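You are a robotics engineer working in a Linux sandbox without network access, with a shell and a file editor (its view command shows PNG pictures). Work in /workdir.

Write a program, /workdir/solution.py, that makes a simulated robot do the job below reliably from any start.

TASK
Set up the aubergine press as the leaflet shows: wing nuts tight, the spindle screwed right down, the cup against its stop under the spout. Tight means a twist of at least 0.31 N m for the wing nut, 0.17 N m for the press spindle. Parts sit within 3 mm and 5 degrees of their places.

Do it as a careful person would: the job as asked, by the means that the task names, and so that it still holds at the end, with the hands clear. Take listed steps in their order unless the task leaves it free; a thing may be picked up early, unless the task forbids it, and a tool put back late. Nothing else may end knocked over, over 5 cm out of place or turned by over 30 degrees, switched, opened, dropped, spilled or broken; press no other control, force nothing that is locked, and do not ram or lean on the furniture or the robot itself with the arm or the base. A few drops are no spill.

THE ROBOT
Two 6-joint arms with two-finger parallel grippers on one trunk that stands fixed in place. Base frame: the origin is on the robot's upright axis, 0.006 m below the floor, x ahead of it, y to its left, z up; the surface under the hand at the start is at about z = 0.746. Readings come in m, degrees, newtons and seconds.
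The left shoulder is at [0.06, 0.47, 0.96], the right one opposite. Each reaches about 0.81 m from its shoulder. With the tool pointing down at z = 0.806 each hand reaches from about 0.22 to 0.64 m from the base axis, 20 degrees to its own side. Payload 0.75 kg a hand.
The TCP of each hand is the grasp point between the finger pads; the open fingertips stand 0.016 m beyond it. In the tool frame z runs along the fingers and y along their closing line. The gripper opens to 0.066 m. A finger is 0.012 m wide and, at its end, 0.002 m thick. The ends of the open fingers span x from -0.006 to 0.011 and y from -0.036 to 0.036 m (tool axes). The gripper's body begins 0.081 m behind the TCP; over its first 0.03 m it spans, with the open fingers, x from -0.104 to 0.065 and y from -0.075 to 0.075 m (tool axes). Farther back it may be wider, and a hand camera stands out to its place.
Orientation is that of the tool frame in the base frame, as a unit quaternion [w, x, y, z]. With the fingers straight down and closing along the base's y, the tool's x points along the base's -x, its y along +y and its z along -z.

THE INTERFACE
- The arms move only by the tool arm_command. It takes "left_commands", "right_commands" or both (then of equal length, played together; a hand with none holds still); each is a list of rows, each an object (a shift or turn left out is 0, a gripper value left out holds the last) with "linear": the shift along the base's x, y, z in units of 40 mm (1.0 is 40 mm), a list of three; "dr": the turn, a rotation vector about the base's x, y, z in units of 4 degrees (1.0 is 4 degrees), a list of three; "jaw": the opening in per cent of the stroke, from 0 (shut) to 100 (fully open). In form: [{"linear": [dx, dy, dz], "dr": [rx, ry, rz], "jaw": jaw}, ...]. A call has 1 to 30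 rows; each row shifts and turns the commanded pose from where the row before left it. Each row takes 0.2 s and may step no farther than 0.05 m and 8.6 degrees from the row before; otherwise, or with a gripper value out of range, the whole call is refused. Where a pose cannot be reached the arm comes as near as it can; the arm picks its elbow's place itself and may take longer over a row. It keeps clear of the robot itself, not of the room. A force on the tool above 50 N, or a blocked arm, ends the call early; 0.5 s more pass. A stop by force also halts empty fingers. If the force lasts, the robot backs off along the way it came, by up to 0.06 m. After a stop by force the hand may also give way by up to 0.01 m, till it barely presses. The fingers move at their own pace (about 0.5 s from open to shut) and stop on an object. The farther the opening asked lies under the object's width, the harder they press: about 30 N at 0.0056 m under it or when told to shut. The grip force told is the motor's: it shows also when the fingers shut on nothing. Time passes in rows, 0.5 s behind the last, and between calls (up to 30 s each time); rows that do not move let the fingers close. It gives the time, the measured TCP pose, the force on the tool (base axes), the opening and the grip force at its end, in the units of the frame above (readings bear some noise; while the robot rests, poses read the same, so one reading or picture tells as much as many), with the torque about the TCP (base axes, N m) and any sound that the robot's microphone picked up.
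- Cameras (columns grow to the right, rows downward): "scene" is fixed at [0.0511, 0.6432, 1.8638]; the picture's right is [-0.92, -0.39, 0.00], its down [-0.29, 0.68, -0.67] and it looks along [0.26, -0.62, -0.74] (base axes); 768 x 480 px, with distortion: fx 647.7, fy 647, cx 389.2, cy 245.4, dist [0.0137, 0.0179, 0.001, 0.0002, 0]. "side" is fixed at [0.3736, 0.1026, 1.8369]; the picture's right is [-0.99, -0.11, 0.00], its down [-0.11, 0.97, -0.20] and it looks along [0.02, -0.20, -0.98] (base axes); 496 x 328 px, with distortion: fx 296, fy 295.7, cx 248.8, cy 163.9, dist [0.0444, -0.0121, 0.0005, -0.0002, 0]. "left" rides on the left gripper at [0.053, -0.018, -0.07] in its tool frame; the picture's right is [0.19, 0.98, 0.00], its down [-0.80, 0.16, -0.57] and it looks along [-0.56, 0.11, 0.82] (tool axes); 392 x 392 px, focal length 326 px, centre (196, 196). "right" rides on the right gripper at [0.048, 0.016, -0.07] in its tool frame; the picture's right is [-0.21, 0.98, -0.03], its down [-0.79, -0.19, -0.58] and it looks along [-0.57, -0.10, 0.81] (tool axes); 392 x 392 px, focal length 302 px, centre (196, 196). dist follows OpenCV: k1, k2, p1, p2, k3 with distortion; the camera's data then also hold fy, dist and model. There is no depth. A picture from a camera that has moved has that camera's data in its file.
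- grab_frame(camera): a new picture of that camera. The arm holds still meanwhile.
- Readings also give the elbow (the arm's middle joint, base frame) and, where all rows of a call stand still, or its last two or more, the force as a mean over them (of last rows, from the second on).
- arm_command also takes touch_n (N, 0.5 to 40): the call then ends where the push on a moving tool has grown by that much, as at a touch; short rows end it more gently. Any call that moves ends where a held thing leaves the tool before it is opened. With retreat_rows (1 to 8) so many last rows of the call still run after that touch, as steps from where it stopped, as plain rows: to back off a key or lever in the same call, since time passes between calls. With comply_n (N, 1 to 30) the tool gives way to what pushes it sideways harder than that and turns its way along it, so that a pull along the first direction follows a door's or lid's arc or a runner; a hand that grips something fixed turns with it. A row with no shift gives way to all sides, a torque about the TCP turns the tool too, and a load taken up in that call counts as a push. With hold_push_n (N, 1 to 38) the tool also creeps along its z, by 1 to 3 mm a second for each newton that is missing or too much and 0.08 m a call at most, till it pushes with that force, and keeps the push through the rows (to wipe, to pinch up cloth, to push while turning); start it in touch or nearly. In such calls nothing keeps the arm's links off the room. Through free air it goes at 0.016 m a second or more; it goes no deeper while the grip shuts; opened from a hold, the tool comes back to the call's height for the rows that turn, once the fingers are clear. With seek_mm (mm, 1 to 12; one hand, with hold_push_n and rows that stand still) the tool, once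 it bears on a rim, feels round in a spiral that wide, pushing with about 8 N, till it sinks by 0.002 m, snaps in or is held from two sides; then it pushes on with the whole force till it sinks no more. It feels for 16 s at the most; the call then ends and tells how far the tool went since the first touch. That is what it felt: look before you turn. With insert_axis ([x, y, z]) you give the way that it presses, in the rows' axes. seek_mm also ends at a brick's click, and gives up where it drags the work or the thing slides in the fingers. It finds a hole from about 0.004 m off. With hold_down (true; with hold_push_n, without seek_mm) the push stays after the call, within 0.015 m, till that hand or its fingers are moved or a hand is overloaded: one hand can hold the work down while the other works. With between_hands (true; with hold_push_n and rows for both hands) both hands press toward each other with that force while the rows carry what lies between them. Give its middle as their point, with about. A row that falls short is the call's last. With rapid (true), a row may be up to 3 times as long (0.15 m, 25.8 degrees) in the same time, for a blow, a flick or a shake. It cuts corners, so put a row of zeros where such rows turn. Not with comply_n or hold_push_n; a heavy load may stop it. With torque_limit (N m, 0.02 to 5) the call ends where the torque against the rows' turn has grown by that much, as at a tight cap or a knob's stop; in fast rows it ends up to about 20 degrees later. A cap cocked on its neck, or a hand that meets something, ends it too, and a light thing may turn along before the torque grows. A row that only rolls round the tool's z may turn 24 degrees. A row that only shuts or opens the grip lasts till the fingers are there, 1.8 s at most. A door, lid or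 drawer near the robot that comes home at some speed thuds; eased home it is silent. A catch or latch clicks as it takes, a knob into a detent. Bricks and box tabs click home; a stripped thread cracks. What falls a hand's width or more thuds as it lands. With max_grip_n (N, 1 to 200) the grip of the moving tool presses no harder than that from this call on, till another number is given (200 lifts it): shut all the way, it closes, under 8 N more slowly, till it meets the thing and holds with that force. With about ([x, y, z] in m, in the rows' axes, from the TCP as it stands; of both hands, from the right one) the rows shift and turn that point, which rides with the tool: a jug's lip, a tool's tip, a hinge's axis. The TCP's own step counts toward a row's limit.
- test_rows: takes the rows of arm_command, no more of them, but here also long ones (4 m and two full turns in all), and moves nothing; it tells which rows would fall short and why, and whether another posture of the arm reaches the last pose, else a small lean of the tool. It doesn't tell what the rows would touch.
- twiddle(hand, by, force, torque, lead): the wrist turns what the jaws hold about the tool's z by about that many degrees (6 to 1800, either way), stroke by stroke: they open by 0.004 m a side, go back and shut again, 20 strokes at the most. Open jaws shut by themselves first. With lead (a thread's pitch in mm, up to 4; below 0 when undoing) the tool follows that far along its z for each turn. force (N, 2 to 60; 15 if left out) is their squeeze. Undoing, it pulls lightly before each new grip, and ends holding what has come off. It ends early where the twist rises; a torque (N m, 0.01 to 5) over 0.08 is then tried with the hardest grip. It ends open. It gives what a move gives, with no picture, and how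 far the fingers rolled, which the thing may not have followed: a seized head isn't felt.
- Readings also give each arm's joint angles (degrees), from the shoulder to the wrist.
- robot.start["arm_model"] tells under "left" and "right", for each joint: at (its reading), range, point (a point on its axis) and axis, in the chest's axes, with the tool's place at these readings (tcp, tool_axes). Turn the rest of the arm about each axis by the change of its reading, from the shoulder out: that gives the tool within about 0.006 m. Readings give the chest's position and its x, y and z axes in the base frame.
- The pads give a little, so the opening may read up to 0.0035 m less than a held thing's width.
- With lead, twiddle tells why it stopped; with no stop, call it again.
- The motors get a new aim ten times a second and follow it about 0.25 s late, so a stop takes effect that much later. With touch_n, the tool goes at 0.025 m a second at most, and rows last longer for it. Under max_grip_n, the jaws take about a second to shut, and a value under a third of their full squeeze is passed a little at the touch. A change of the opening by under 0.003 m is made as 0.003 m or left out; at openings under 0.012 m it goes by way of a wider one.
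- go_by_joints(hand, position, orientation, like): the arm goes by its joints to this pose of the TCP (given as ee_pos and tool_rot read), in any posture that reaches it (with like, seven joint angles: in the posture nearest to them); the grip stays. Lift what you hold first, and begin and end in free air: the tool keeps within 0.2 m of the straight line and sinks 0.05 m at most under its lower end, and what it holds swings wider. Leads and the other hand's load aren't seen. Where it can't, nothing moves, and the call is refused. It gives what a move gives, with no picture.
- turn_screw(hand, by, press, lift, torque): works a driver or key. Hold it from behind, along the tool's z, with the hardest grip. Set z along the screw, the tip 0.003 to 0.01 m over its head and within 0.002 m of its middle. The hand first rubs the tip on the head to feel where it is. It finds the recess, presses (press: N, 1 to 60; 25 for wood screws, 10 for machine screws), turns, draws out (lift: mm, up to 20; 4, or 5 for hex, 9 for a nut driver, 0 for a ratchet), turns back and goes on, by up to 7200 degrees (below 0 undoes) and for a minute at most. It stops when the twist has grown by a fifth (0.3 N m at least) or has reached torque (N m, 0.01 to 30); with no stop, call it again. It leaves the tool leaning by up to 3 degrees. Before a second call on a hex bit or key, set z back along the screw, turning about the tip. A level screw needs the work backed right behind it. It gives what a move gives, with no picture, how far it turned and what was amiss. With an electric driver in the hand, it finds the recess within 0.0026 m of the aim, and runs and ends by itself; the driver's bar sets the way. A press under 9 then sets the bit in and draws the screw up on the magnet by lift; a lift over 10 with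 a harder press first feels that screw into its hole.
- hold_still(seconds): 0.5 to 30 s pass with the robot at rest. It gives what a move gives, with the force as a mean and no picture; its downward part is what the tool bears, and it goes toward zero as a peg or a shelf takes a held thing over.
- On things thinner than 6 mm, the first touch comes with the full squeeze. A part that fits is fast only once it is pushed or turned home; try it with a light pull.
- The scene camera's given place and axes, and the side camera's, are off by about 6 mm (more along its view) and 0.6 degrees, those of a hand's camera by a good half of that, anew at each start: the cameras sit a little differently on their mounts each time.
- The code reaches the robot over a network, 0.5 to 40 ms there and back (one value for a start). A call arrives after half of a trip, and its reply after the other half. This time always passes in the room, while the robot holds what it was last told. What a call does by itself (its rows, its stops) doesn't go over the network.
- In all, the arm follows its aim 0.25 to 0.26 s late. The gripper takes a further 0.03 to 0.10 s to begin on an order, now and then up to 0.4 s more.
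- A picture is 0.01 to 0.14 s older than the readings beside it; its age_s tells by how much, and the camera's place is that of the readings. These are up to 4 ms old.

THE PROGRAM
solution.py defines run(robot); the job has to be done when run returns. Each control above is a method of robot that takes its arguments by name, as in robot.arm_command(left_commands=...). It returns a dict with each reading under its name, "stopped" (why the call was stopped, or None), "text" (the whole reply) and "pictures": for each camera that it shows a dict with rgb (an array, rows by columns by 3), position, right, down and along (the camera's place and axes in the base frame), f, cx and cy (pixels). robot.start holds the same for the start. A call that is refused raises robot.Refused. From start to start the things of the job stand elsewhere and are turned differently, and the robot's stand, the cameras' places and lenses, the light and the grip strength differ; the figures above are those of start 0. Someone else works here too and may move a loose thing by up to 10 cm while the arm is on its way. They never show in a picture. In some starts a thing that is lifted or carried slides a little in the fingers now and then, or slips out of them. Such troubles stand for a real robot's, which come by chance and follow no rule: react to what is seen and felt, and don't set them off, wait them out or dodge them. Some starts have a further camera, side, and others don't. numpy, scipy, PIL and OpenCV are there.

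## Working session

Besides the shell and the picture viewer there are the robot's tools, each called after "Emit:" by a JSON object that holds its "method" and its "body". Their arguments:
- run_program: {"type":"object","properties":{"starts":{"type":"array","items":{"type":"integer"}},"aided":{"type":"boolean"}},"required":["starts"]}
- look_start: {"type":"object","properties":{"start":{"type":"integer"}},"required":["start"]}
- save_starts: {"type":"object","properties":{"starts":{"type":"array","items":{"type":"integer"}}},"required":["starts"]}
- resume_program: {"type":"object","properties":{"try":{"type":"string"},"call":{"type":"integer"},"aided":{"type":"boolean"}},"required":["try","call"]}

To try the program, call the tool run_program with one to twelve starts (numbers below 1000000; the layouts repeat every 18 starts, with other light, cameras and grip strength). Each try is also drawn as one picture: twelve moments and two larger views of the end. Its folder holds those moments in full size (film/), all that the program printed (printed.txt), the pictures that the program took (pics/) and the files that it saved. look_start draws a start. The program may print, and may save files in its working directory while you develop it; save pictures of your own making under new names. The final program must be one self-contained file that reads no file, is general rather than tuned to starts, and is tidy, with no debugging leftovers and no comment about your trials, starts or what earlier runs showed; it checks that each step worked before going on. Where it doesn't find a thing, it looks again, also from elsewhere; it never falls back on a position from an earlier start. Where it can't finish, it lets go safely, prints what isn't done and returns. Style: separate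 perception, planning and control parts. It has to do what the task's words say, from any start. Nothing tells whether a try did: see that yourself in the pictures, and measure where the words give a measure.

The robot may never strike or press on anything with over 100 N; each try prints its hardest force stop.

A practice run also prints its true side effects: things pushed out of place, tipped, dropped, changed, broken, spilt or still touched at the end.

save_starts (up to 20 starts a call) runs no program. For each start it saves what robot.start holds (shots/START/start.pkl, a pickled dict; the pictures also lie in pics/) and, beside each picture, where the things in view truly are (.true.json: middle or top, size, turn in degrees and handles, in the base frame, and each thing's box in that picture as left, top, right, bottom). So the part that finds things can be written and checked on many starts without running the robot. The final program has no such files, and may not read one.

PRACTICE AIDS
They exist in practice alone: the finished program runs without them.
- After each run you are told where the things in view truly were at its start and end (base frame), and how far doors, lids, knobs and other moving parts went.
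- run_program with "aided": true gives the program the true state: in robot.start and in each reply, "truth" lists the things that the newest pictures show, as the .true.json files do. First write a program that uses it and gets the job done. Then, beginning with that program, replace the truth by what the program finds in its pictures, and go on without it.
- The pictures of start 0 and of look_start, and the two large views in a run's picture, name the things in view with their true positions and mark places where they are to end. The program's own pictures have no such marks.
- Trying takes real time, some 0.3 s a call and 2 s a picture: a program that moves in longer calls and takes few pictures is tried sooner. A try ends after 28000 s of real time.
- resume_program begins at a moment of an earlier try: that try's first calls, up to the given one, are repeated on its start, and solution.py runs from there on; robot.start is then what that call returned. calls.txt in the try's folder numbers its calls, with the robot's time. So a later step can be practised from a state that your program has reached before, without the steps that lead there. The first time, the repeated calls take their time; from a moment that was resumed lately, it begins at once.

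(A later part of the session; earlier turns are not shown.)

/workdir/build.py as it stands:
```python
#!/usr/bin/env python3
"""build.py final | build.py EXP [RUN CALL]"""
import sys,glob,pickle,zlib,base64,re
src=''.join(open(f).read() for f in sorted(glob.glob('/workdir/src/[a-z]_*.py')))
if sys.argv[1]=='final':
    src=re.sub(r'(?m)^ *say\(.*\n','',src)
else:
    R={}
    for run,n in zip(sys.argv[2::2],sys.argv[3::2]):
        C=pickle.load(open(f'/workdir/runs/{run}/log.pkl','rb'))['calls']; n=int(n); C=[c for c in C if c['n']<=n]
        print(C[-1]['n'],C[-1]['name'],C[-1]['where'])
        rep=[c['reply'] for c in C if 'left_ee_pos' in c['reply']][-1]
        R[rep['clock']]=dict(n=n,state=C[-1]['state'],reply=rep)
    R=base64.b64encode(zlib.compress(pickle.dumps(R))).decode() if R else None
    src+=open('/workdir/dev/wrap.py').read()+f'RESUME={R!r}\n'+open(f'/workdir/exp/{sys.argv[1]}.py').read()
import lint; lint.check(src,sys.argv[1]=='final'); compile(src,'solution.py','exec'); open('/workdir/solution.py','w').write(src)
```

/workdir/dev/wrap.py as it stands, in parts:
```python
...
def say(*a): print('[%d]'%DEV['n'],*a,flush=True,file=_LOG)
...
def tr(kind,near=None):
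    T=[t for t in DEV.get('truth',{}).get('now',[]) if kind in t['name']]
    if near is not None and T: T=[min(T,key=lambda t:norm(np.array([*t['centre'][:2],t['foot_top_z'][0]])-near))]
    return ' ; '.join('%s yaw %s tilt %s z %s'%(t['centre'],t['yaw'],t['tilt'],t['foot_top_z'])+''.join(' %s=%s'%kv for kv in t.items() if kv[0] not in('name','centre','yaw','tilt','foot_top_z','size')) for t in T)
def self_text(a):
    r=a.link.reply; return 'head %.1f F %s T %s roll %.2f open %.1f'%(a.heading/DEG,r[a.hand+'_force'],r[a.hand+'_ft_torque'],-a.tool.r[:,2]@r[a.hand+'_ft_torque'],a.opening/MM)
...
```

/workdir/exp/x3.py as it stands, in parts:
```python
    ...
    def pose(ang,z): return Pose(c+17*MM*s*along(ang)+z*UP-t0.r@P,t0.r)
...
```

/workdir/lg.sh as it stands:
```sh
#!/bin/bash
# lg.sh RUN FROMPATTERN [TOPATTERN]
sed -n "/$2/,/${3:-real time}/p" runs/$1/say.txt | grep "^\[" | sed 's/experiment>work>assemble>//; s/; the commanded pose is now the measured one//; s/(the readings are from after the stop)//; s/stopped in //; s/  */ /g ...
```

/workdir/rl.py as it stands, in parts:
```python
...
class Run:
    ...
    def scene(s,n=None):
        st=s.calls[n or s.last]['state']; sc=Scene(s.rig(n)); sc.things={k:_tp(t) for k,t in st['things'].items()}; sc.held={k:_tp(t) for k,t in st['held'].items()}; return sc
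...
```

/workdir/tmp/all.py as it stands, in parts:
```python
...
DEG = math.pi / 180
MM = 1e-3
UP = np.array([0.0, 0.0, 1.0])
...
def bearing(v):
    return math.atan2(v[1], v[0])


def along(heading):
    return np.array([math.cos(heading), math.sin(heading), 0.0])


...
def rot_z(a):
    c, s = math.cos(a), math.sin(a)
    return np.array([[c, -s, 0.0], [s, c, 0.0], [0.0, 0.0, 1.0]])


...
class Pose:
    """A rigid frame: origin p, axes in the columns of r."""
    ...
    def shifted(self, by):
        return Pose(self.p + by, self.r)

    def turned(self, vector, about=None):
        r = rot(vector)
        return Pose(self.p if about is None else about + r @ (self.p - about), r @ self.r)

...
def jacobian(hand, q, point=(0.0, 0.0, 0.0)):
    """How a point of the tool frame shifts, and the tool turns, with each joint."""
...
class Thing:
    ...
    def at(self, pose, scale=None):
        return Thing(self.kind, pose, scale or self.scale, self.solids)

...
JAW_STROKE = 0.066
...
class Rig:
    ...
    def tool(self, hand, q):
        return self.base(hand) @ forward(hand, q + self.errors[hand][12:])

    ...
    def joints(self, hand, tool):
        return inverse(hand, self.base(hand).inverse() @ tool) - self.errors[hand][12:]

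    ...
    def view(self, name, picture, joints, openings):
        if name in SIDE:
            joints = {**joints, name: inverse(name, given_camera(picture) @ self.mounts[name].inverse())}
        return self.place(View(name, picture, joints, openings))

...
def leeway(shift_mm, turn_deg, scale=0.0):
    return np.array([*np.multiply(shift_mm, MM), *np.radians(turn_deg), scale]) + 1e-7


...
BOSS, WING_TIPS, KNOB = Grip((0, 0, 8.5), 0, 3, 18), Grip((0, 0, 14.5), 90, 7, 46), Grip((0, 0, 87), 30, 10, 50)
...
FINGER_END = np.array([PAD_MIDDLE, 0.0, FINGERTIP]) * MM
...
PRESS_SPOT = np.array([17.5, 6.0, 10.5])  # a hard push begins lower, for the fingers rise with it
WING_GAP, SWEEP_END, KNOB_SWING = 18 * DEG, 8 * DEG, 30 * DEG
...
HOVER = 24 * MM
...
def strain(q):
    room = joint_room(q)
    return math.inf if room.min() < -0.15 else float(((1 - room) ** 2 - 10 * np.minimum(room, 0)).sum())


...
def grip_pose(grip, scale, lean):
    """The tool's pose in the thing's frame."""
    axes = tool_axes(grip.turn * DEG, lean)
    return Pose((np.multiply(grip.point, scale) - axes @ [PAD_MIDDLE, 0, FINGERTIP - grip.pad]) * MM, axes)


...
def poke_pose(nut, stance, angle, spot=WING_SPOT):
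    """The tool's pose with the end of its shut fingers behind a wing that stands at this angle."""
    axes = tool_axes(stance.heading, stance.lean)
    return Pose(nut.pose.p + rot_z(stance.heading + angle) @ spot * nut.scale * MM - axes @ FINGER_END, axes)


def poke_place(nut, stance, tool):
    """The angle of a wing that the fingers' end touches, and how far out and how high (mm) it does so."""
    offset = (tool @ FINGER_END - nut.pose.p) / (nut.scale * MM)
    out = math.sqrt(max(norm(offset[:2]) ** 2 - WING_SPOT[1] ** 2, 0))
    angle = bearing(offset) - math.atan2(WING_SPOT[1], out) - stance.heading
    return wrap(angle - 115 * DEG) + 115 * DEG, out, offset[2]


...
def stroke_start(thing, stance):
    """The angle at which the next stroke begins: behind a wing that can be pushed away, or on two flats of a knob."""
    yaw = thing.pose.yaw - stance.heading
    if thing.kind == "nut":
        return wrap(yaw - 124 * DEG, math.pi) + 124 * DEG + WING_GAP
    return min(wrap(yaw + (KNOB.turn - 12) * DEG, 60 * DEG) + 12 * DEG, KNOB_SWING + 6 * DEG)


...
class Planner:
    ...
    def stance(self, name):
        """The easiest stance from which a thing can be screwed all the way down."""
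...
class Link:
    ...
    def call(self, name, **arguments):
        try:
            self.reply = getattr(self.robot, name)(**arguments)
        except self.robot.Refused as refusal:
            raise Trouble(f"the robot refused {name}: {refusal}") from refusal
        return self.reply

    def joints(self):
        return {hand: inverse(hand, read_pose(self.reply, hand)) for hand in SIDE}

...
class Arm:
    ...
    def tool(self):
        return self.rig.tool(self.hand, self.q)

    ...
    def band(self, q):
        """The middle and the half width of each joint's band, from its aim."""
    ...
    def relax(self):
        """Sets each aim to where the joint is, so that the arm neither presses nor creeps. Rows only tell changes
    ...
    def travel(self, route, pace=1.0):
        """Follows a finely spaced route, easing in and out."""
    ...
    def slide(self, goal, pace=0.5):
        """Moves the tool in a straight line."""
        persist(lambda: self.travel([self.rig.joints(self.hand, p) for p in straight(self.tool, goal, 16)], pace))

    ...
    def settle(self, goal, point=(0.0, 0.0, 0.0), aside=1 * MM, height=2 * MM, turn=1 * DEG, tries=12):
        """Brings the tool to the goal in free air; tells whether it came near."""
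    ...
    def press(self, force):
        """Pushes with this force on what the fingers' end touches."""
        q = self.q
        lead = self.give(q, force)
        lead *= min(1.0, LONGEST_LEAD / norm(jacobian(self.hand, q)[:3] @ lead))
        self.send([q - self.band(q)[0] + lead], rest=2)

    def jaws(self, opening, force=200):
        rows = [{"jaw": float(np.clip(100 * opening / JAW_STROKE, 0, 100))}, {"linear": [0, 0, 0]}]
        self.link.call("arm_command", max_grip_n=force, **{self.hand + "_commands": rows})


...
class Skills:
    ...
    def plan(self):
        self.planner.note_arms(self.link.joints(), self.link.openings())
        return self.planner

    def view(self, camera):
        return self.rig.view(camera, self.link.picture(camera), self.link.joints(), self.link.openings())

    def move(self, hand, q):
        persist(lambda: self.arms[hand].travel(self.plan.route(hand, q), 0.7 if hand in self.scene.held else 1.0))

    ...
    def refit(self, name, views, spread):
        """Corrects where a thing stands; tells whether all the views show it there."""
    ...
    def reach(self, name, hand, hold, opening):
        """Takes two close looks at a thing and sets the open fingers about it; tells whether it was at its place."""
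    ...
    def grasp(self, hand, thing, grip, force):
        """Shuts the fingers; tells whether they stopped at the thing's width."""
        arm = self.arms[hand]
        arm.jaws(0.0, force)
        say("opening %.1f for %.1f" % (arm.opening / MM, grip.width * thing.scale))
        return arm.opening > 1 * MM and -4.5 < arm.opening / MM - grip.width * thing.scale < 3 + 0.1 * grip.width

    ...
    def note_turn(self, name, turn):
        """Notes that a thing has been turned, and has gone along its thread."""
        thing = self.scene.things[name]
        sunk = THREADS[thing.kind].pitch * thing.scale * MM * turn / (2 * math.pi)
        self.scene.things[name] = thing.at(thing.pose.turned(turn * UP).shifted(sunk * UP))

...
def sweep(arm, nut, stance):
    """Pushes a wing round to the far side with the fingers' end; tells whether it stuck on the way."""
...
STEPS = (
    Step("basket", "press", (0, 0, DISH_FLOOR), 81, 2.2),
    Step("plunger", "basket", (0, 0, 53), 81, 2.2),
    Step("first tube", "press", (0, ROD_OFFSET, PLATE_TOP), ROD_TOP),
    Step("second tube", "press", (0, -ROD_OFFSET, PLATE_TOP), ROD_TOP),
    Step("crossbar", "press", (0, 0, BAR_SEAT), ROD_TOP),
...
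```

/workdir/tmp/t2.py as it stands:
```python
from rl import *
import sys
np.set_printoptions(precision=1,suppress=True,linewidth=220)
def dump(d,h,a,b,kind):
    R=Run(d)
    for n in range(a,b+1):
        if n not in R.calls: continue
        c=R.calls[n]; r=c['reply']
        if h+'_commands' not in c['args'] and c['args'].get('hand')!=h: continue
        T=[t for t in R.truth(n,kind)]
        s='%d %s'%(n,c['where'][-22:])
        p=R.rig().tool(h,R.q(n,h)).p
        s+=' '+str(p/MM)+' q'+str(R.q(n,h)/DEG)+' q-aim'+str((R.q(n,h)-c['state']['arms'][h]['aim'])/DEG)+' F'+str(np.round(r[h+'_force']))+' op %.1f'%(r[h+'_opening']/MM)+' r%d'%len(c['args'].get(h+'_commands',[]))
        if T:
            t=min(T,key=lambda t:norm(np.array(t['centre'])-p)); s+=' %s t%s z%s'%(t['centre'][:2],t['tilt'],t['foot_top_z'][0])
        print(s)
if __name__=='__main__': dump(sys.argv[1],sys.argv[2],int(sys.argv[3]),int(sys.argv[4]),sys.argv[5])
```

```bash
cd /workdir && for r in 21 28; do echo "== $r"; ./lg.sh 022_start$r "===== spindle" "===== cup" | grep -E "STANCE|wrench|stroke|TIGHT" | cut -c1-190 | tail -22; done
```

```text
== 21
[1843] wrench head 34.6 F [-14.4, -13.6, -1.6] T [0.43, -0.23, 0.1] roll -0.06 open 48.4 3] yaw 155.0 tilt 0 z [0.905, 1.001]
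[1844] wrench head 18.7 F [-15.2, -16.0, -0.1] T [0.4, -0.12, 0.16] roll -0.09 open 48.4 3] yaw 139.0 tilt 0 z [0.905, 1.001]
[1845] wrench head 8.0 F [-16.0, -18.3, -0.8] T [0.35, -0.26, 0.21] roll -0.03 open 48.4 3] yaw 128.0 tilt 0 z [0.905, 1.001]
[1845] stroke -59 [556.01 -82.01 906.12] 38 [0.556, -0.081, 0.953] yaw 128.0 tilt 0 z [0.905, 1.001]
[1851] wrench head 51.8 F [18.4, 11.0, 3.5] T [-0.22, 0.36, 0.18] roll 0.05 open 48.4 3] yaw 112.0 tilt 0 z [0.905, 1.001]
[1852] wrench head 35.5 F [-13.8, -13.6, -1.7] T [0.48, -0.28, 0.08] roll -0.08 open 48.4 3] yaw 96.0 tilt 0 z [0.905, 1.001]
[1853] wrench head 19.5 F [-8.4, -7.0, 1.9] T [-0.11, 0.33, -0.03] roll -0.03 open 48.4 3] yaw 80.0 tilt 0 z [0.905, 1.001]
[1854] wrench head 8.2 F [-15.6, -17.3, 0.9] T [0.44, -0.25, 0.25] roll -0.06 open 48.4 3] yaw 69.0 tilt 0 z [0.905, 1.001]
[1854] stroke -59 [556.42 -82.18 905.71] 38 [0.556, -0.081, 0.953] yaw 69.0 tilt 0 z [0.905, 1.001]
[1860] wrench head 52.4 F [22.1, 15.2, 1.8] T [-0.05, 0.36, 0.16] roll -0.04 open 48.4 3] yaw 53.0 tilt 0 z [0.905, 1.001]
[1861] wrench head 36.5 F [-3.0, -3.6, 0.4] T [0.42, -0.22, 0.09] roll -0.06 open 48.4 3] yaw 37.0 tilt 0 z [0.905, 1.001]
[1862] wrench head 20.5 F [-14.9, -15.3, 0.1] T [0.44, -0.33, 0.17] roll -0.05 open 48.4 3] yaw 21.0 tilt 0 z [0.905, 1.001]
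[1863] wrench head 8.1 F [-14.8, -17.2, 0.3] T [0.42, -0.22, 0.22] roll -0.07 open 48.4 3] yaw 8.0 tilt 0 z [0.905, 1.001]
[1863] stroke -60 [556.65 -82.58 905.53] 37 [0.556, -0.081, 0.953] yaw 8.0 tilt 0 z [0.905, 1.001]
[1870] wrench head 52.9 F [20.9, 14.5, 2.6] T [-0.32, 0.11, 0.17] roll 0.20 open 48.4 2] yaw -7.0 tilt 0 z [0.904, 1.0]
[1871] wrench head 37.6 F [-15.9, -14.5, -8.0] T [0.19, -0.49, 0.05] roll 0.13 open 48.4 2] yaw -22.0 tilt 0 z [0.904, 1.0]
[1872] wrench head 21.9 F [-5.0, -5.2, 0.5] T [-0.08, 0.03, 0.19] roll 0.19 open 48.4 2] yaw -38.0 tilt 0 z [0.904, 1.0]
[1873] wrench head 8.5 F [-17.7, -19.7, -2.7] T [0.39, -0.16, 0.49] roll 0.16 open 48.4 2] yaw -51.0 tilt 0 z [0.904, 1.0]
[1873] stroke -60 [556.64 -82.07 904.98] 39 [0.556, -0.081, 0.952] yaw -51.0 tilt 0 z [0.904, 1.0]
[1879] wrench head 55.7 F [24.1, 14.3, 2.1] T [-0.04, 0.43, 1.09] roll 0.64 open 49.9 2] yaw -57.0 tilt 0 z [0.904, 1.0]
[1879] stroke -14 [556.24 -82.64 905.3 ] 26 [0.556, -0.081, 0.952] yaw -57.0 tilt 0 z [0.904, 1.0]
[1883] TIGHT spindle [ -0.96 -1.47 -18.99] [0.556, -0.081, 0.952] yaw -57.0 tilt 0 z [0.904, 1.0]
== 28
[3841] wrench head -45.3 F [-21.9, 17.3, -0.2] T [-0.13, -0.47, 0.09] roll -0.15 open 45.6 3] yaw -106.0 tilt 0 z [0.899, 0.988]
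[3842] wrench head -61.6 F [-27.5, 20.9, -0.6] T [-0.21, -0.32, 0.29] roll 0.01 open 45.6 3] yaw -122.0 tilt 0 z [0.898, 0.988]
[3843] wrench head -72.2 F [-25.3, 16.2, -0.2] T [-0.05, -0.32, 0.32] roll -0.07 open 45.6 3] yaw -132.0 tilt 0 z [0.898, 0.988]
[3843] stroke -59 [579.52 -2.53 900.04] 17 [0.578, -0.005, 0.943] yaw -132.0 tilt 0 z [0.898, 0.988]
[3849] wrench head -28.3 F [15.0, -20.0, 0.1] T [0.47, 0.23, 0.29] roll -0.10 open 45.6 3] yaw -149.0 tilt 0 z [0.898, 0.988]
[3850] wrench head -44.4 F [-12.7, 9.9, -0.3] T [0.01, -0.22, 0.05] roll -0.11 open 45.6 3] yaw -165.0 tilt 0 z [0.898, 0.988]
[3851] wrench head -60.2 F [-24.0, 16.9, 0.2] T [-0.08, -0.31, 0.26] roll -0.05 open 45.6 3] yaw 179.0 tilt 0 z [0.898, 0.988]
[3852] wrench head -72.2 F [-25.4, 15.4, -0.7] T [-0.2, -0.33, 0.34] roll -0.03 open 45.6 3] yaw 168.0 tilt 0 z [0.898, 0.988]
[3852] stroke -60 [579.57 -2.47 899.82] 19 [0.578, -0.005, 0.943] yaw 168.0 tilt 0 z [0.898, 0.988]
[3858] wrench head -26.6 F [14.4, -17.9, -2.9] T [0.37, 0.13, 0.27] roll -0.08 open 45.6 3] yaw 152.0 tilt 0 z [0.898, 0.988]
[3859] wrench head -42.6 F [-0.5, -0.2, 1.1] T [0.27, 0.38, -0.06] roll 0.02 open 45.6 3] yaw 137.0 tilt 0 z [0.898, 0.988]
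[3860] wrench head -58.4 F [-22.0, 13.7, 0.0] T [-0.04, -0.32, 0.26] roll -0.07 open 45.6 3] yaw 121.0 tilt 0 z [0.898, 0.988]
[3861] wrench head -71.9 F [-24.2, 13.6, -0.5] T [0.03, -0.3, 0.36] roll -0.05 open 45.6 3] yaw 107.0 tilt 0 z [0.898, 0.988]
[3861] stroke -61 [579.62 -2.68 899.56] 16 [0.578, -0.005, 0.943] yaw 107.0 tilt 0 z [0.898, 0.988]
[3867] wrench head -29.8 F [17.6, -22.8, -0.9] T [0.39, 0.23, 0.24] roll -0.06 open 45.6 3] yaw 91.0 tilt 0 z [0.898, 0.988]
[3868] wrench head -45.6 F [-15.7, 12.8, 0.9] T [-0.14, -0.31, 0.1] roll -0.05 open 45.6 3] yaw 75.0 tilt 0 z [0.898, 0.988]
[3869] wrench head -61.5 F [-24.2, 16.9, 0.4] T [-0.01, -0.37, 0.43] roll -0.03 open 45.6 3] yaw 59.0 tilt 0 z [0.898, 0.988]
[3870] wrench head -71.9 F [-26.4, 14.5, 0.0] T [-0.22, -0.32, 0.65] roll 0.16 open 45.6 3] yaw 50.0 tilt 0 z [0.898, 0.987]
[3870] stroke -58 [579.96 -2.52 899.26] 16 [0.578, -0.005, 0.943] yaw 50.0 tilt 0 z [0.898, 0.987]
[3876] wrench head -28.7 F [21.5, -26.8, -0.3] T [0.23, 0.14, 0.87] roll 0.36 open 50.3 3] yaw 50.0 tilt 0 z [0.898, 0.987]
[3876] stroke -15 [580.28 -2.6 899.05] 60 [0.578, -0.005, 0.943] yaw 50.0 tilt 0 z [0.898, 0.987]
[3880] TIGHT spindle [ 0.21 0.24 -17.21] [0.578, -0.005, 0.943] yaw 50.0 tilt 0 z [0.898, 0.987]
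```

```bash
cd /workdir && cat exp/x4.py; cat > exp/t1.py <<'EOF'
def to_stall(j,name,stance):
    things=j.scene.things; arm=j.arms[stance.hand]
    arm.jaws(0.0)
    j.move(arm.hand, j.rig.joints(arm.hand, poke_pose(things[name], stance, math.pi).shifted(HOVER * UP)))
    for _ in range(5):
        j.refit(name, [j.view(arm.hand)], leeway((0.6, 0.6, 0.6), (0, 0, 10)))
        nut, angle = things[name], stroke_start(things[name], stance)
        start = poke_pose(nut, stance, angle)
        arm.slide(start.shifted(HOVER * UP), 1.0); arm.relax(); arm.slide(start)
        arm.settle(start, FINGER_END, 1.5 * MM, 2 * MM, 3 * DEG, 4)
        bears=sweep(arm,nut,stance)
        j.note_turn(name, poke_place(nut, stance, arm.tool)[0] - angle + WING_GAP)
        arm.relax(); arm.slide(arm.tool.shifted(HOVER * UP), 1.0)
        arm.slide(poke_pose(things[name], stance, math.pi).shifted(HOVER * UP), 1.0)
        if bears: break
    j.refit(name, [j.view(arm.hand)], leeway((0.6, 0.6, 0.6), (0, 0, 10)))
def yw(nut): return (tr("nut", nut.pose.p) + "]").split("]")[1][:11]
def experiment(j):
    name=[s.name for s in STEPS if s.name in j.scene.loose][0]
    for h,a in j.arms.items(): a.relax()
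    things=j.scene.things; stance=j.plan.stance(name); arm=j.arms[stance.hand]
    to_stall(j,name,stance)
    nut=things[name]; wing=stroke_start(nut,stance)-WING_GAP
    say('wing',wing/DEG,yw(nut))
    things[name]=nut=nut.at(Pose(nut.pose.p,rot_z(stance.heading+wing-180*DEG)))
    hold=grip_pose(WING_TIPS._replace(turn=90),nut.scale,42*DEG)
    say('strain',strain(j.rig.joints(arm.hand,nut.pose@hold)))
    say('reach',j.reach(name,arm.hand,hold,JAW_STROKE))
    nut=things[name]
    say('grasp',j.grasp(arm.hand,nut,WING_TIPS,200),yw(nut)); arm.relax()
    j.view(arm.hand)
    t0=arm.tool; axis=nut.pose.p
    say('start',self_text(arm),yw(nut))
    for a in [3,6,9,6,3,0,-2,-4,-6,-8,-10,-12,-14,-16,-18,-20,-22]:
        arm.travel([arm.q,j.rig.joints(arm.hand,t0.turned(a*DEG*UP,axis))])
        say('turn',a,self_text(arm),'twist %.2f'%arm.twist,yw(nut))
        if arm.twist>0.8: break
    j.view(arm.hand)
    j.link.call('hold_still',seconds=4); say('held',self_text(arm),'twist %.2f'%arm.twist,yw(nut))
    for a in range(a+3,8,3):
        arm.travel([arm.q,j.rig.joints(arm.hand,t0.turned(a*DEG*UP,axis))])
        say('back',a,self_text(arm),'twist %.2f'%arm.twist,yw(nut))
EOF
python3 build.py t1 022_start28 1126
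```

```text
def experiment(j):
    h='left'; a=j.arms[h]; nut=j.scene.held.pop(h); c=a.tool@nut.pose.p; t0=a.tool; s=nut.scale; T=j.scene.things; N='first nut'
    lean=math.pi-t0.tilt; say('lean',lean/DEG)
    a.relax()
    def swing(by,c,dz=0,pace=1.0,**k):
        t=a.tool; a.travel([j.rig.joints(h,t.turned(x*by*UP,c).shifted(x*dz*UP)) for x in np.linspace(0,1,20)],pace,**k)
    swing(-55*DEG,c); a.relax()
    p=a.tool@nut.pose; T[N]=nut.at(Pose(p.p,rot_z(p.yaw))); a.jaws(0.066)
    head=lambda: bearing(a.tool.r[:,2])
    hi=head()+90*DEG; z0=T[N].pose.p[2]; done=0; stops=0
    for k in range(30):
        off=wrap(T[N].pose.yaw-hi,math.pi/2); start=hi+off; tips=abs(wrap(T[N].pose.yaw-start,math.pi))>0.7
        g=lambda: Pose(T[N].pose.p,rot_z(start))@grip_pose(np.array([0,0,14.5 if tips else 8])*s,5 if tips else 3,lean)
        by=wrap(start-head()); e=g().turned(-by*UP,T[N].pose.p)
        a.travel([j.rig.joints(h,e.turned(x*by*UP,T[N].pose.p)) for x in np.linspace(0,1,20)],1.3)
        ok=j.refit(N,[j.view(h)],leeway((1,1,1),(0,0,8)))
        a.settle(g(),aside=1.2*MM,height=1.5*MM,turn=1.5*DEG,tries=6)
        a.jaws(0); rep(j,h,'%d closed %s %s yaw %.0f'%(k,ok,T[N].pose.p/MM,T[N].pose.yaw/DEG)); h0=head()
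        zt=[t for t in DEV['truth']['now'] if 'nut' in t['name']][0]['foot_top_z'][0]
        try:
            if k<17: swing(-90*DEG,T[N].pose.p,-0.3*MM,torque_limit=0.35)
            else:
                for i in range(9):
                    swing(-10*DEG,T[N].pose.p,0,0.5,torque_limit=0.35); rep(j,h,'   step %.1f Tz %.2f'%(wrap(head()-h0)/DEG,a.tool.r[:,2]@j.link.reply[h+'_ft_torque']))
        except Halted as e: stops+=1
        d=wrap(head()-h0); rep(j,h,'turned %.1f'%(d/DEG))
        T[N]=T[N].at(T[N].pose.turned(d*UP).shifted(d/2/math.pi*1.2*MM*UP))
        a.relax(); a.jaws(0.066)
        if stops>2: break
1126 arm_command experiment>work>assemble>tighten>screw_nut>slide>persist><lambda>>travel>follow
ATTR? {'_replace', 'detectAndCompute', 'pt'}
```

Emit:
{"method": "resume_program", "body": {"try": "022_start28", "call": 1126, "aided": true}}

```text
start 28: the program ran to its end; ended at 1850 s after 61 calls; force stops 0; side effects: press nut is still touched; press nut was turned back after it was tightened; picture: runs/024_start28/film.png
truly, at the start (base frame, m): press basket middle [0.449, 0.197, 0.775], turned -118.0 degrees; wooden plunger middle [0.621, 0.241, 0.759], turned -88.0 degrees; spacer tube middle [0.552, -0.236, 0.841], turned 58.0 degrees; spacer tube middle [0.577, -0.255, 0.841], turned -81.0 degrees; crossbar middle [0.442, -0.301, 0.746], turned -97.0 degrees; drip cup middle [0.715, 0.271, 0.756], turned -59.0 degrees; wing nut middle [0.428, 0.324, 0.748], turned -102.0 degrees; wing nut middle [0.643, 0.345, 0.748], turned -124.0 degrees; press spindle middle [0.613, -0.332, 0.787], turned 8.0 degrees
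truly, at the end (base frame, m): press basket middle [0.577, -0.006, 0.843], turned -46.0 degrees; wooden plunger middle [0.577, -0.006, 0.876], turned -60.0 degrees; spacer tube middle [0.581, 0.08, 0.826], turned -168.0 degrees; spacer tube middle [0.576, -0.09, 0.826], turned -62.0 degrees; crossbar middle [0.578, -0.005, 0.908], turned -92.0 degrees; drip cup middle [0.715, 0.271, 0.756], turned -59.0 degrees; wing nut middle [0.575, -0.09, 0.924], turned 160.0 degrees; wing nut middle [0.581, 0.08, 0.924], turned 74.0 degrees; press spindle middle [0.613, -0.332, 0.787], turned 8.0 degrees; peg block middle [0.591, -0.279, 0.763], turned -67.0 degrees; press leaflet middle [0.855, -0.11, 0.873], turned -104.0 degrees
```

```bash
cd /workdir && grep "^\[" runs/024_start28/say.txt | cut -c1-200
```

```text
[1131]   fit#0 nut  [1131] q0.71 n125 d [ 0.19 -0.05  0.09] [ 0.  -0.   4.8]
[1131]   fit#1 nut  [1131] q0.45 n126 d [0.33 0.06 0.1 ] [  0.     0.   -13.83]
[1131]   fit#2 nut  [1131] q0.35 n119 d [ 0.29 -0.65  0.18] [ 0.    0.   16.95]
[1131]   fit#3 nut  [1131] q0.39 n110 d [-0.9   0.92 -0.36] [-0.   -0.    5.08]
[1135]    sweep 195 drag 1.0 [16.65 11.14]  yaw -134.0 9
[1136]    sweep 180 drag 1.0 [16.44 12.68]  yaw -144.0 15
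[1137]    sweep 164 drag 1.3 [15.37 12.69]  yaw -157.0 13
[1138]    sweep 143 drag 1.6 [15.98 13.  ]  yaw -175.0 5
[1139]    sweep 122 drag 1.6 [14.38 14.47]  yaw 165.0  5
[1140]    sweep 113 drag 1.5 [12.69 12.99]  yaw 159.0  18
[1141]    sweep 107 drag 2.4 [10.89 12.18]  yaw 156.0  23
[1145]   fit#4 nut  [1145] q0.79 n115 d [ 0.37  0.07 -0.26] [ 0.   0.  12.6]
[1145]   fit#5 nut  [1145] q0.79 n115 d [ 0.33  0.04 -0.23] [  0.     0.   -32.23]
[1145]   fit#6 nut  [1145] q0.35 n124 d [-0.39  0.72  0.02] [-0.  -0.   2.9]
[1145]   fit#7 nut  [1145] q0.35 n136 d [ 0.21  0.27 -0.3 ] [-0.   -0.    3.78]
[1145] wing 119.7711844650891  yaw 156.0 
[1145] strain 0.0
[1148]   fit#8 nut  [1148] q0.78 n127 d [0.32 1.44 0.41] [-0.   -0.   -0.51]
[1148]   fit#9 nut  [1148] q0.37 n125 d [ 0.54 -5.73  0.23] [ 0.   -0.   -5.48]
[1148]   fit#10 nut  [1148] q0.29 n127 d [-0.57  4.06 -0.07] [  0.    -0.   -15.67]
[1148]   fit#11 nut  [1148] q0.35 n135 d [0.59 1.48 0.24] [-0.   -0.    6.16]
[1150]   fit#12 nut  [1148, 1150] q0.80 n254 d [ 1.67 -0.36 -1.26] [-0.   -0.   -0.34]
[1150]   fit#13 nut  [1148, 1150] q0.40 n223 d [ 1.1  -1.23 -0.57] [ 0.   -0.    3.21]
[1150]   fit#14 nut  [1148, 1150] q0.37 n233 d [ 1.46 -0.74 -0.81] [-0.   -0.   -7.81]
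[1150]   fit#15 nut  [1148, 1150] q0.31 n257 d [-0.27  0.06  0.18] [-0.  -0.   1.8]
[1154]   fit#16 nut  [1154] q0.71 n136 d [-0.97 -1.19  0.42] [ 0.   -0.    0.09]
[1156] reach True
[1157] opening 41.7 for 42.8
[1157] grasp True  yaw 156.0 
[1159] start head 65.3 F [-9.9, -4.9, -5.0] T [0.23, -0.36, -0.21] roll -0.00 open 41.7  yaw 156.0 
[1160] turn 3 head 67.8 F [-21.4, -10.1, 0.4] T [0.03, -0.27, -0.26] roll -0.04 open 41.7 twist -0.05  yaw 158.0 
[1161] turn 6 head 70.8 F [-22.6, -10.6, -0.5] T [0.06, -0.22, -0.26] roll -0.07 open 41.7 twist -0.09  yaw 161.0 
[1162] turn 9 head 73.9 F [-24.4, -11.5, 0.0] T [0.06, -0.21, -0.27] roll -0.08 open 41.7 twist -0.11  yaw 164.0 
[1163] turn 6 head 71.4 F [23.0, 11.7, 0.2] T [0.03, 0.24, 0.24] roll 0.03 open 41.7 twist 0.03  yaw 162.0 
[1164] turn 3 head 68.7 F [25.7, 11.9, 0.1] T [0.01, 0.29, 0.28] roll 0.03 open 41.7 twist 0.04  yaw 159.0 
[1165] turn 0 head 65.4 F [25.6, 14.4, -0.3] T [-0.25, 0.37, 0.34] roll 0.10 open 41.7 twist 0.14  yaw 156.0 
[1166] turn -2 head 63.4 F [25.9, 14.2, -1.0] T [-0.17, 0.32, 0.35] roll 0.12 open 41.7 twist 0.16  yaw 154.0 
[1167] turn -4 head 61.5 F [24.9, 12.1, -0.4] T [0.07, 0.5, 0.31] roll -0.08 open 41.7 twist -0.10  yaw 152.0 
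[1168] turn -6 head 59.5 F [24.7, 12.5, -0.5] T [-0.08, 0.39, 0.35] roll 0.07 open 41.7 twist 0.09  yaw 150.0 
[1169] turn -8 head 57.8 F [21.9, 10.3, 0.2] T [0.01, 0.47, 0.42] roll 0.05 open 41.7 twist 0.07  yaw 149.0 
[1170] turn -10 head 55.9 F [18.8, 9.1, -0.6] T [-0.07, 0.26, 0.41] roll 0.19 open 41.7 twist 0.26  yaw 147.0 
[1171] turn -12 head 54.4 F [19.0, 8.4, -0.5] T [-0.18, 0.21, 0.37] roll 0.24 open 41.7 twist 0.31  yaw 146.0 
[1172] turn -14 head 52.8 F [22.1, 11.6, 0.2] T [-0.24, 0.18, 0.41] roll 0.31 open 41.7 twist 0.42  yaw 145.0 
[1173] turn -16 head 50.6 F [18.3, 10.7, -2.3] T [-0.24, 0.07, 0.41] roll 0.38 open 41.7 twist 0.50  yaw 144.0 
[1174] turn -18 head 48.9 F [23.7, 13.5, -0.6] T [-0.34, 0.14, 0.49] roll 0.45 open 41.7 twist 0.60  yaw 143.0 
[1175] turn -20 head 46.8 F [16.9, 10.0, 0.5] T [-0.43, 0.12, 0.31] roll 0.37 open 41.7 twist 0.50  yaw 143.0 
[1176] turn -22 head 45.0 F [17.3, 11.0, -0.1] T [-0.43, 0.04, 0.29] roll 0.40 open 41.7 twist 0.54  yaw 143.0 
[1178] held head 44.9 F [17.4, 10.4, -0.1] T [-0.4, 0.0, 0.23] roll 0.36 open 41.7 twist 0.48  yaw 143.0 
[1179] back -19 head 46.2 F [-19.9, -9.8, 0.9] T [-0.03, -0.47, -0.16] roll 0.12 open 41.7 twist 0.15  yaw 143.0 
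[1180] back -16 head 48.6 F [-20.1, -10.7, -0.4] T [0.14, -0.28, -0.29] roll -0.14 open 41.7 twist -0.18  yaw 143.0 
[1181] back -13 head 51.1 F [-17.9, -9.9, -0.4] T [0.43, -0.02, -0.3] roll -0.39 open 41.7 twist -0.52  yaw 144.0 
[1182] back -10 head 53.8 F [-22.7, -12.1, 0.5] T [0.27, 0.02, -0.41] roll -0.42 open 41.7 twist -0.56  yaw 146.0 
[1183] back -7 head 57.1 F [-22.4, -12.1, 0.1] T [0.2, -0.04, -0.37] roll -0.32 open 41.7 twist -0.43  yaw 149.0 
[1184] back -4 head 60.1 F [-23.0, -12.2, -0.7] T [0.14, -0.05, -0.39] roll -0.31 open 41.7 twist -0.41  yaw 152.0 
[1185] back -1 head 63.1 F [-19.3, -10.0, -0.5] T [0.2, 0.03, -0.34] roll -0.33 open 41.7 twist -0.44  yaw 155.0 
[1186] back 2 head 66.1 F [-22.3, -11.6, 0.4] T [0.36, 0.14, -0.34] roll -0.43 open 41.7 twist -0.57  yaw 158.0 
[1187] back 5 head 68.8 F [-21.3, -9.7, 0.2] T [0.16, 0.12, -0.24] roll -0.29 open 41.7 twist -0.39  yaw 160.0 
[1187] real time 142 s, cpu 2 s
```

```bash
cd /workdir && python3 - <<'EOF'
s=open('exp/t1.py').read()
head=s[:s.index('def experiment')]
open('exp/_head.py','w').write(head)
open('exp/t2.py','w').write(head+'''def experiment(j):
    global FINGER_END
    name=[s.name for s in STEPS if s.name in j.scene.loose][0]
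    for h,a in j.arms.items(): a.relax()
    things=j.scene.things; stance=j.plan.stance(name); arm=j.arms[stance.hand]
    to_stall(j,name,stance)
    arm.jaws(JAW_STROKE)
    for rnd in range(3):
        j.refit(name, [j.view(arm.hand)], leeway((0.6, 0.6, 0.6), (0, 0, 10)))
        nut=things[name]; wing=stroke_start(nut,stance)-WING_GAP
        say('wing',wing/DEG,yw(nut))
        FINGER_END=np.array([3,-34 if wing>90*DEG else 34,16])*MM
        start=poke_pose(nut,stance,wing+WING_GAP,PRESS_SPOT)
        arm.slide(start.shifted(HOVER*UP),1.0); arm.relax(); arm.slide(start)
        arm.settle(start, FINGER_END, 1.5 * MM, 2 * MM, 3 * DEG, 4)
        arm.settle(poke_pose(nut, stance, wing + 5 * DEG, PRESS_SPOT), FINGER_END, 0.8 * MM, 1.2 * MM, 3 * DEG, 6)
        arm.relax(); j.view(arm.hand)
        way = along(stance.heading + wing - 90 * DEG)
        for f in (0,2,4,6,8,10,12,14,16,18,20,22,24,24):
            arm.press(f*way+1e-6)
            angle, out, height = poke_place(nut, stance, arm.tool); r=arm.link.reply
            tau=jacobian(arm.hand,arm.q).T@np.r_[r[arm.hand+'_force'],r[arm.hand+'_ft_torque']]
            roll=arm.tool.r[:,2]@r[arm.hand+'_ft_torque']
            lever=np.cross(arm.tool.r@FINGER_END,-way)@arm.tool.r[:,2]
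            say("   press %.0f N: %.0f r %.1f z %.1f" % (f, angle / DEG, out, height), yw(nut), np.round(r[arm.hand + "_force"] @ rot_z(bearing(-way))), 'lead',(arm.aim + arm.band(arm.q)[0] - arm.q) / DEG,'tau',tau,'F %.1f'%(roll/lever))
            if wing - angle > 45 * DEG or not (11 < out < 25 and 4 < height < 21): break
        j.view(arm.hand)
        arm.relax(); arm.slide(arm.tool.shifted(HOVER * UP), 1.0)
        FINGER_END=np.array([3,0,16])*MM
        arm.slide(poke_pose(things[name], stance, math.pi).shifted(HOVER * UP), 1.0)
''')
EOF
python3 build.py t2 022_start28 1126
```

```text
1126 arm_command experiment>work>assemble>tighten>screw_nut>slide>persist><lambda>>travel>follow
ATTR? {'_replace', 'pt', 'detectAndCompute'}
```

Emit:
{"method": "resume_program", "body": {"try": "022_start28", "call": 1126, "aided": true}}

```text
start 28: the program ran to its end; ended at 1849 s after 82 calls; force stops 0; side effects: none; picture: runs/025_start28/film.png
truly, at the start (base frame, m): press basket middle [0.449, 0.197, 0.775], turned -118.0 degrees; wooden plunger middle [0.621, 0.241, 0.759], turned -88.0 degrees; spacer tube middle [0.552, -0.236, 0.841], turned 58.0 degrees; spacer tube middle [0.577, -0.255, 0.841], turned -81.0 degrees; crossbar middle [0.442, -0.301, 0.746], turned -97.0 degrees; drip cup middle [0.715, 0.271, 0.756], turned -59.0 degrees; wing nut middle [0.428, 0.324, 0.748], turned -102.0 degrees; wing nut middle [0.643, 0.345, 0.748], turned -124.0 degrees; press spindle middle [0.613, -0.332, 0.787], turned 8.0 degrees
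truly, at the end (base frame, m): press basket middle [0.577, -0.006, 0.843], turned -46.0 degrees; wooden plunger middle [0.577, -0.006, 0.876], turned -60.0 degrees; spacer tube middle [0.581, 0.08, 0.826], turned -168.0 degrees; spacer tube middle [0.576, -0.09, 0.826], turned -62.0 degrees; crossbar middle [0.578, -0.005, 0.908], turned -92.0 degrees; drip cup middle [0.715, 0.271, 0.756], turned -59.0 degrees; wing nut middle [0.575, -0.09, 0.924], turned 140.0 degrees; wing nut middle [0.581, 0.08, 0.924], turned 74.0 degrees; press spindle middle [0.613, -0.332, 0.787], turned 8.0 degrees; peg block middle [0.591, -0.279, 0.763], turned -67.0 degrees; press leaflet middle [0.855, -0.11, 0.873], turned -104.0 degrees
```

```bash
cd /workdir && grep "^\[" runs/025_start28/say.txt | grep -v "fit#" | cut -c1-200; ls runs/025_start28/pics | grep png
```

```text
[1135]    sweep 194 drag 1.0 [16.55 11.7 ]  yaw -135.0 11
[1136]    sweep 179 drag 1.0 [15.86 12.75]  yaw -144.0 21
[1137]    sweep 161 drag 1.4 [16.09 13.54]  yaw -159.0 9
[1138]    sweep 149 drag 1.5 [16.16 14.22]  yaw -169.0 3
[1139]    sweep 129 drag 2.2 [15.86 14.58]  yaw 170.0  11
[1140]    sweep 116 drag 2.1 [14.82 12.91]  yaw 160.0  17
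[1141]    sweep 109 drag 2.7 [11.36 12.57]  yaw 157.0  15
[1147] wing 120.09918139335521  yaw 157.0 
[1154]    press 0 N: 122 r 17.1 z 11.2  yaw 157.0  [ 0. -0. -3.] lead [ 0. -0. -0. -0. -0.  0.] tau [ 0.06  1.61  1.08 -0.01  0.22 -0.04] F -2.1
[1155]    press 2 N: 119 r 17.9 z 11.5  yaw 157.0  [ 0.  1. -1.] lead [ 0.12 -0.06  0.01  0.13 -0.26 -0.02] tau [-0.79  1.11  0.82 -0.02  0.5   0.08] F 4.1
[1156]    press 4 N: 115 r 19.2 z 12.0  yaw 157.0  [ 4. -0. -2.] lead [ 0.31 -0.02 -0.22  0.33 -0.19 -0.34] tau [-0.97  1.89  2.26 -0.14  1.32  0.03] F 1.3
[1157]    press 6 N: 114 r 19.9 z 11.9  yaw 157.0  [16. -3. -5.] lead [ 0.7  -0.08 -0.25  0.21 -0.6  -0.32] tau [-2.81  3.33  5.72 -0.28  2.96  0.15] F 7.1
[1158]    press 8 N: 113 r 20.0 z 12.3  yaw 156.0  [2. 4. 0.] lead [ 0.91 -0.17 -0.15  0.8  -0.87 -1.47] tau [-2.91  0.56  0.58 -0.29  0.65  0.28] F 13.6
[1159]    press 10 N: 110 r 19.9 z 13.0  yaw 154.0  [2. 4. 1.] lead [ 1.29 -0.15 -0.36  0.1  -0.76 -0.51] tau [-3.44  0.07  0.27 -0.52  0.62  0.24] F 11.3
[1160]    press 12 N: 110 r 20.0 z 12.8  yaw 154.0  [17. -1. -2.] lead [ 1.59 -0.16 -0.49  0.06 -1.19 -0.28] tau [-4.24  1.87  4.96 -0.59  3.23  0.22] F 10.4
[1161]    press 14 N: 106 r 20.0 z 13.8  yaw 151.0  [5. 4. 3.] lead [ 1.79 -0.18 -0.54  0.24 -0.97 -1.  ] tau [-4.11 -1.04  0.06 -0.65  0.77  0.3 ] F 14.5
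[1162]    press 16 N: 91 r 42.9 z 19.9  yaw 150.0  [ 9. -3. -4.] lead [ 0.03 -0.25 -0.05  0.3  -0.81 -0.37] tau [-0.6   3.    4.33 -0.09  2.38 -0.03] F -1.5
[1167] wing 113.61356218033437  yaw 150.0 
[1175]    press 0 N: 118 r 17.8 z 11.2  yaw 150.0  [ 2. -1. -4.] lead [ 0. -0. -0. -0. -0.  0.] tau [0.07 1.95 1.63 0.08 0.46 0.04] F 1.5
[1176]    press 2 N: 115 r 19.0 z 11.7  yaw 150.0  [-0.  1. -1.] lead [ 0.03  0.01 -0.12  0.24 -0.12 -0.15] tau [-0.31  0.97  0.64  0.05  0.45  0.08] F 3.9
[1177]    press 4 N: 110 r 21.3 z 12.3  yaw 150.0  [ 0.  1. -2.] lead [ 0.16 -0.07 -0.11 -0.06 -0.31  0.1 ] tau [-0.85  1.49  1.04 -0.2   0.57 -0.04] F -1.9
[1178]    press 6 N: 101 r 26.5 z 14.1  yaw 150.0  [-1.  1. -1.] lead [ 0.09 -0.08 -0.12 -0.08 -0.3   0.17] tau [-0.03  0.95  0.44 -0.09  0.31 -0.08] F -3.4
[1183] wing 113.29557859726813  yaw 150.0 
[1191]    press 0 N: 120 r 18.2 z 10.1  yaw 150.0  [-3.  0. -2.] lead [ 0. -0. -0. -0. -0.  0.] tau [ 0.43  0.97  0.01  0.01 -0.24 -0.04] F -1.7
[1192]    press 2 N: 111 r 18.1 z 13.0  yaw 150.0  [ 2.  1. -2.] lead [ 0.06 -0.03  0.2   0.04  0.03  0.04] tau [-0.71  1.2   1.09 -0.07  0.29  0.02] F 1.1
[1193]    press 4 N: 109 r 19.7 z 13.4  yaw 150.0  [ 7. -1. -3.] lead [ 0.22  0.01 -0.26  0.17 -0.26 -0.21] tau [-0.58  2.15  3.11 -0.05  1.74  0.03] F 1.4
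[1194]    press 6 N: 108 r 20.0 z 13.6  yaw 150.0  [2. 3. 0.] lead [ 0.44 -0.12 -0.21  0.84 -0.56 -1.  ] tau [-2.37  0.47  0.69 -0.24  0.66  0.23] F 10.1
[1195]    press 8 N: 107 r 20.1 z 13.9  yaw 150.0  [1. 3. 2.] lead [ 0.82 -0.1  -0.35 -0.02 -0.68 -0.39] tau [-2.68 -0.56 -0.12 -0.31  0.45  0.3 ] F 13.3
[1196]    press 10 N: 106 r 20.6 z 13.9  yaw 150.0  [1. 5. 2.] lead [ 0.91 -0.19 -0.27  0.49 -1.18 -1.27] tau [-3.8  -0.96 -0.54 -0.41  0.34  0.43] F 19.5
[1197]    press 12 N: 106 r 20.0 z 14.3  yaw 150.0  [8. 2. 0.] lead [ 1.24 -0.18 -0.44  0.27 -1.24 -0.61] tau [-3.34  0.82  2.41 -0.43  1.89  0.33] F 14.6
[1198]    press 14 N: 106 r 20.1 z 14.3  yaw 149.0  [14.  2. -1.] lead [ 1.38 -0.24 -0.45  0.44 -1.63 -1.02] tau [-4.35  1.6   4.19 -0.43  2.77  0.4 ] F 18.1
[1199]    press 16 N: 104 r 19.7 z 14.7  yaw 149.0  [8. 4. 2.] lead [ 1.63 -0.22 -0.67  0.4  -1.43 -1.14] tau [-4.48 -0.29  1.42 -0.65  1.6   0.38] F 17.1
[1200]    press 18 N: 101 r 19.2 z 15.5  yaw 147.0  [8. 4. 3.] lead [ 1.78 -0.28 -0.65  0.71 -1.59 -1.88] tau [-5.31 -1.18  1.01 -0.54  1.6   0.63] F 30.2
[1201]    press 20 N: 101 r 19.8 z 14.8  yaw 147.0  [16.  3.  1.] lead [ 2.03 -0.32 -0.83  0.11 -1.93 -1.46] tau [-5.84  0.65  4.08 -0.53  3.16  0.64] F 31.6
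[1202]    press 22 N: 96 r 20.9 z 15.8  yaw 142.0  [9. 6. 4.] lead [ 2.14 -0.26 -1.01  0.23 -1.59 -1.45] tau [-6.48 -1.24  0.9  -0.79  1.6   0.64] F 32.3
[1203]    press 24 N: 95 r 21.2 z 15.9  yaw 142.0  [25.  1.  0.] lead [ 2.38 -0.38 -0.81  0.56 -2.56 -1.97] tau [-7.16  1.36  6.61 -0.61  4.73  0.74] F 39.7
[1204]    press 24 N: 93 r 21.3 z 16.2  yaw 140.0  [26.  1.  0.] lead [ 2.4  -0.35 -0.9   0.5  -2.35 -1.64] tau [-7.12  1.18  6.53 -0.76  4.69  0.59] F 32.5
[1208] real time 102 s, cpu 1 s
1194_right.png
1208_right.png
1210_right.png
1216_right.png
1226_right.png
1230_right.png
1237_right.png
1242_right.png
1246_right.png
1253_right.png
1268_right.png
```

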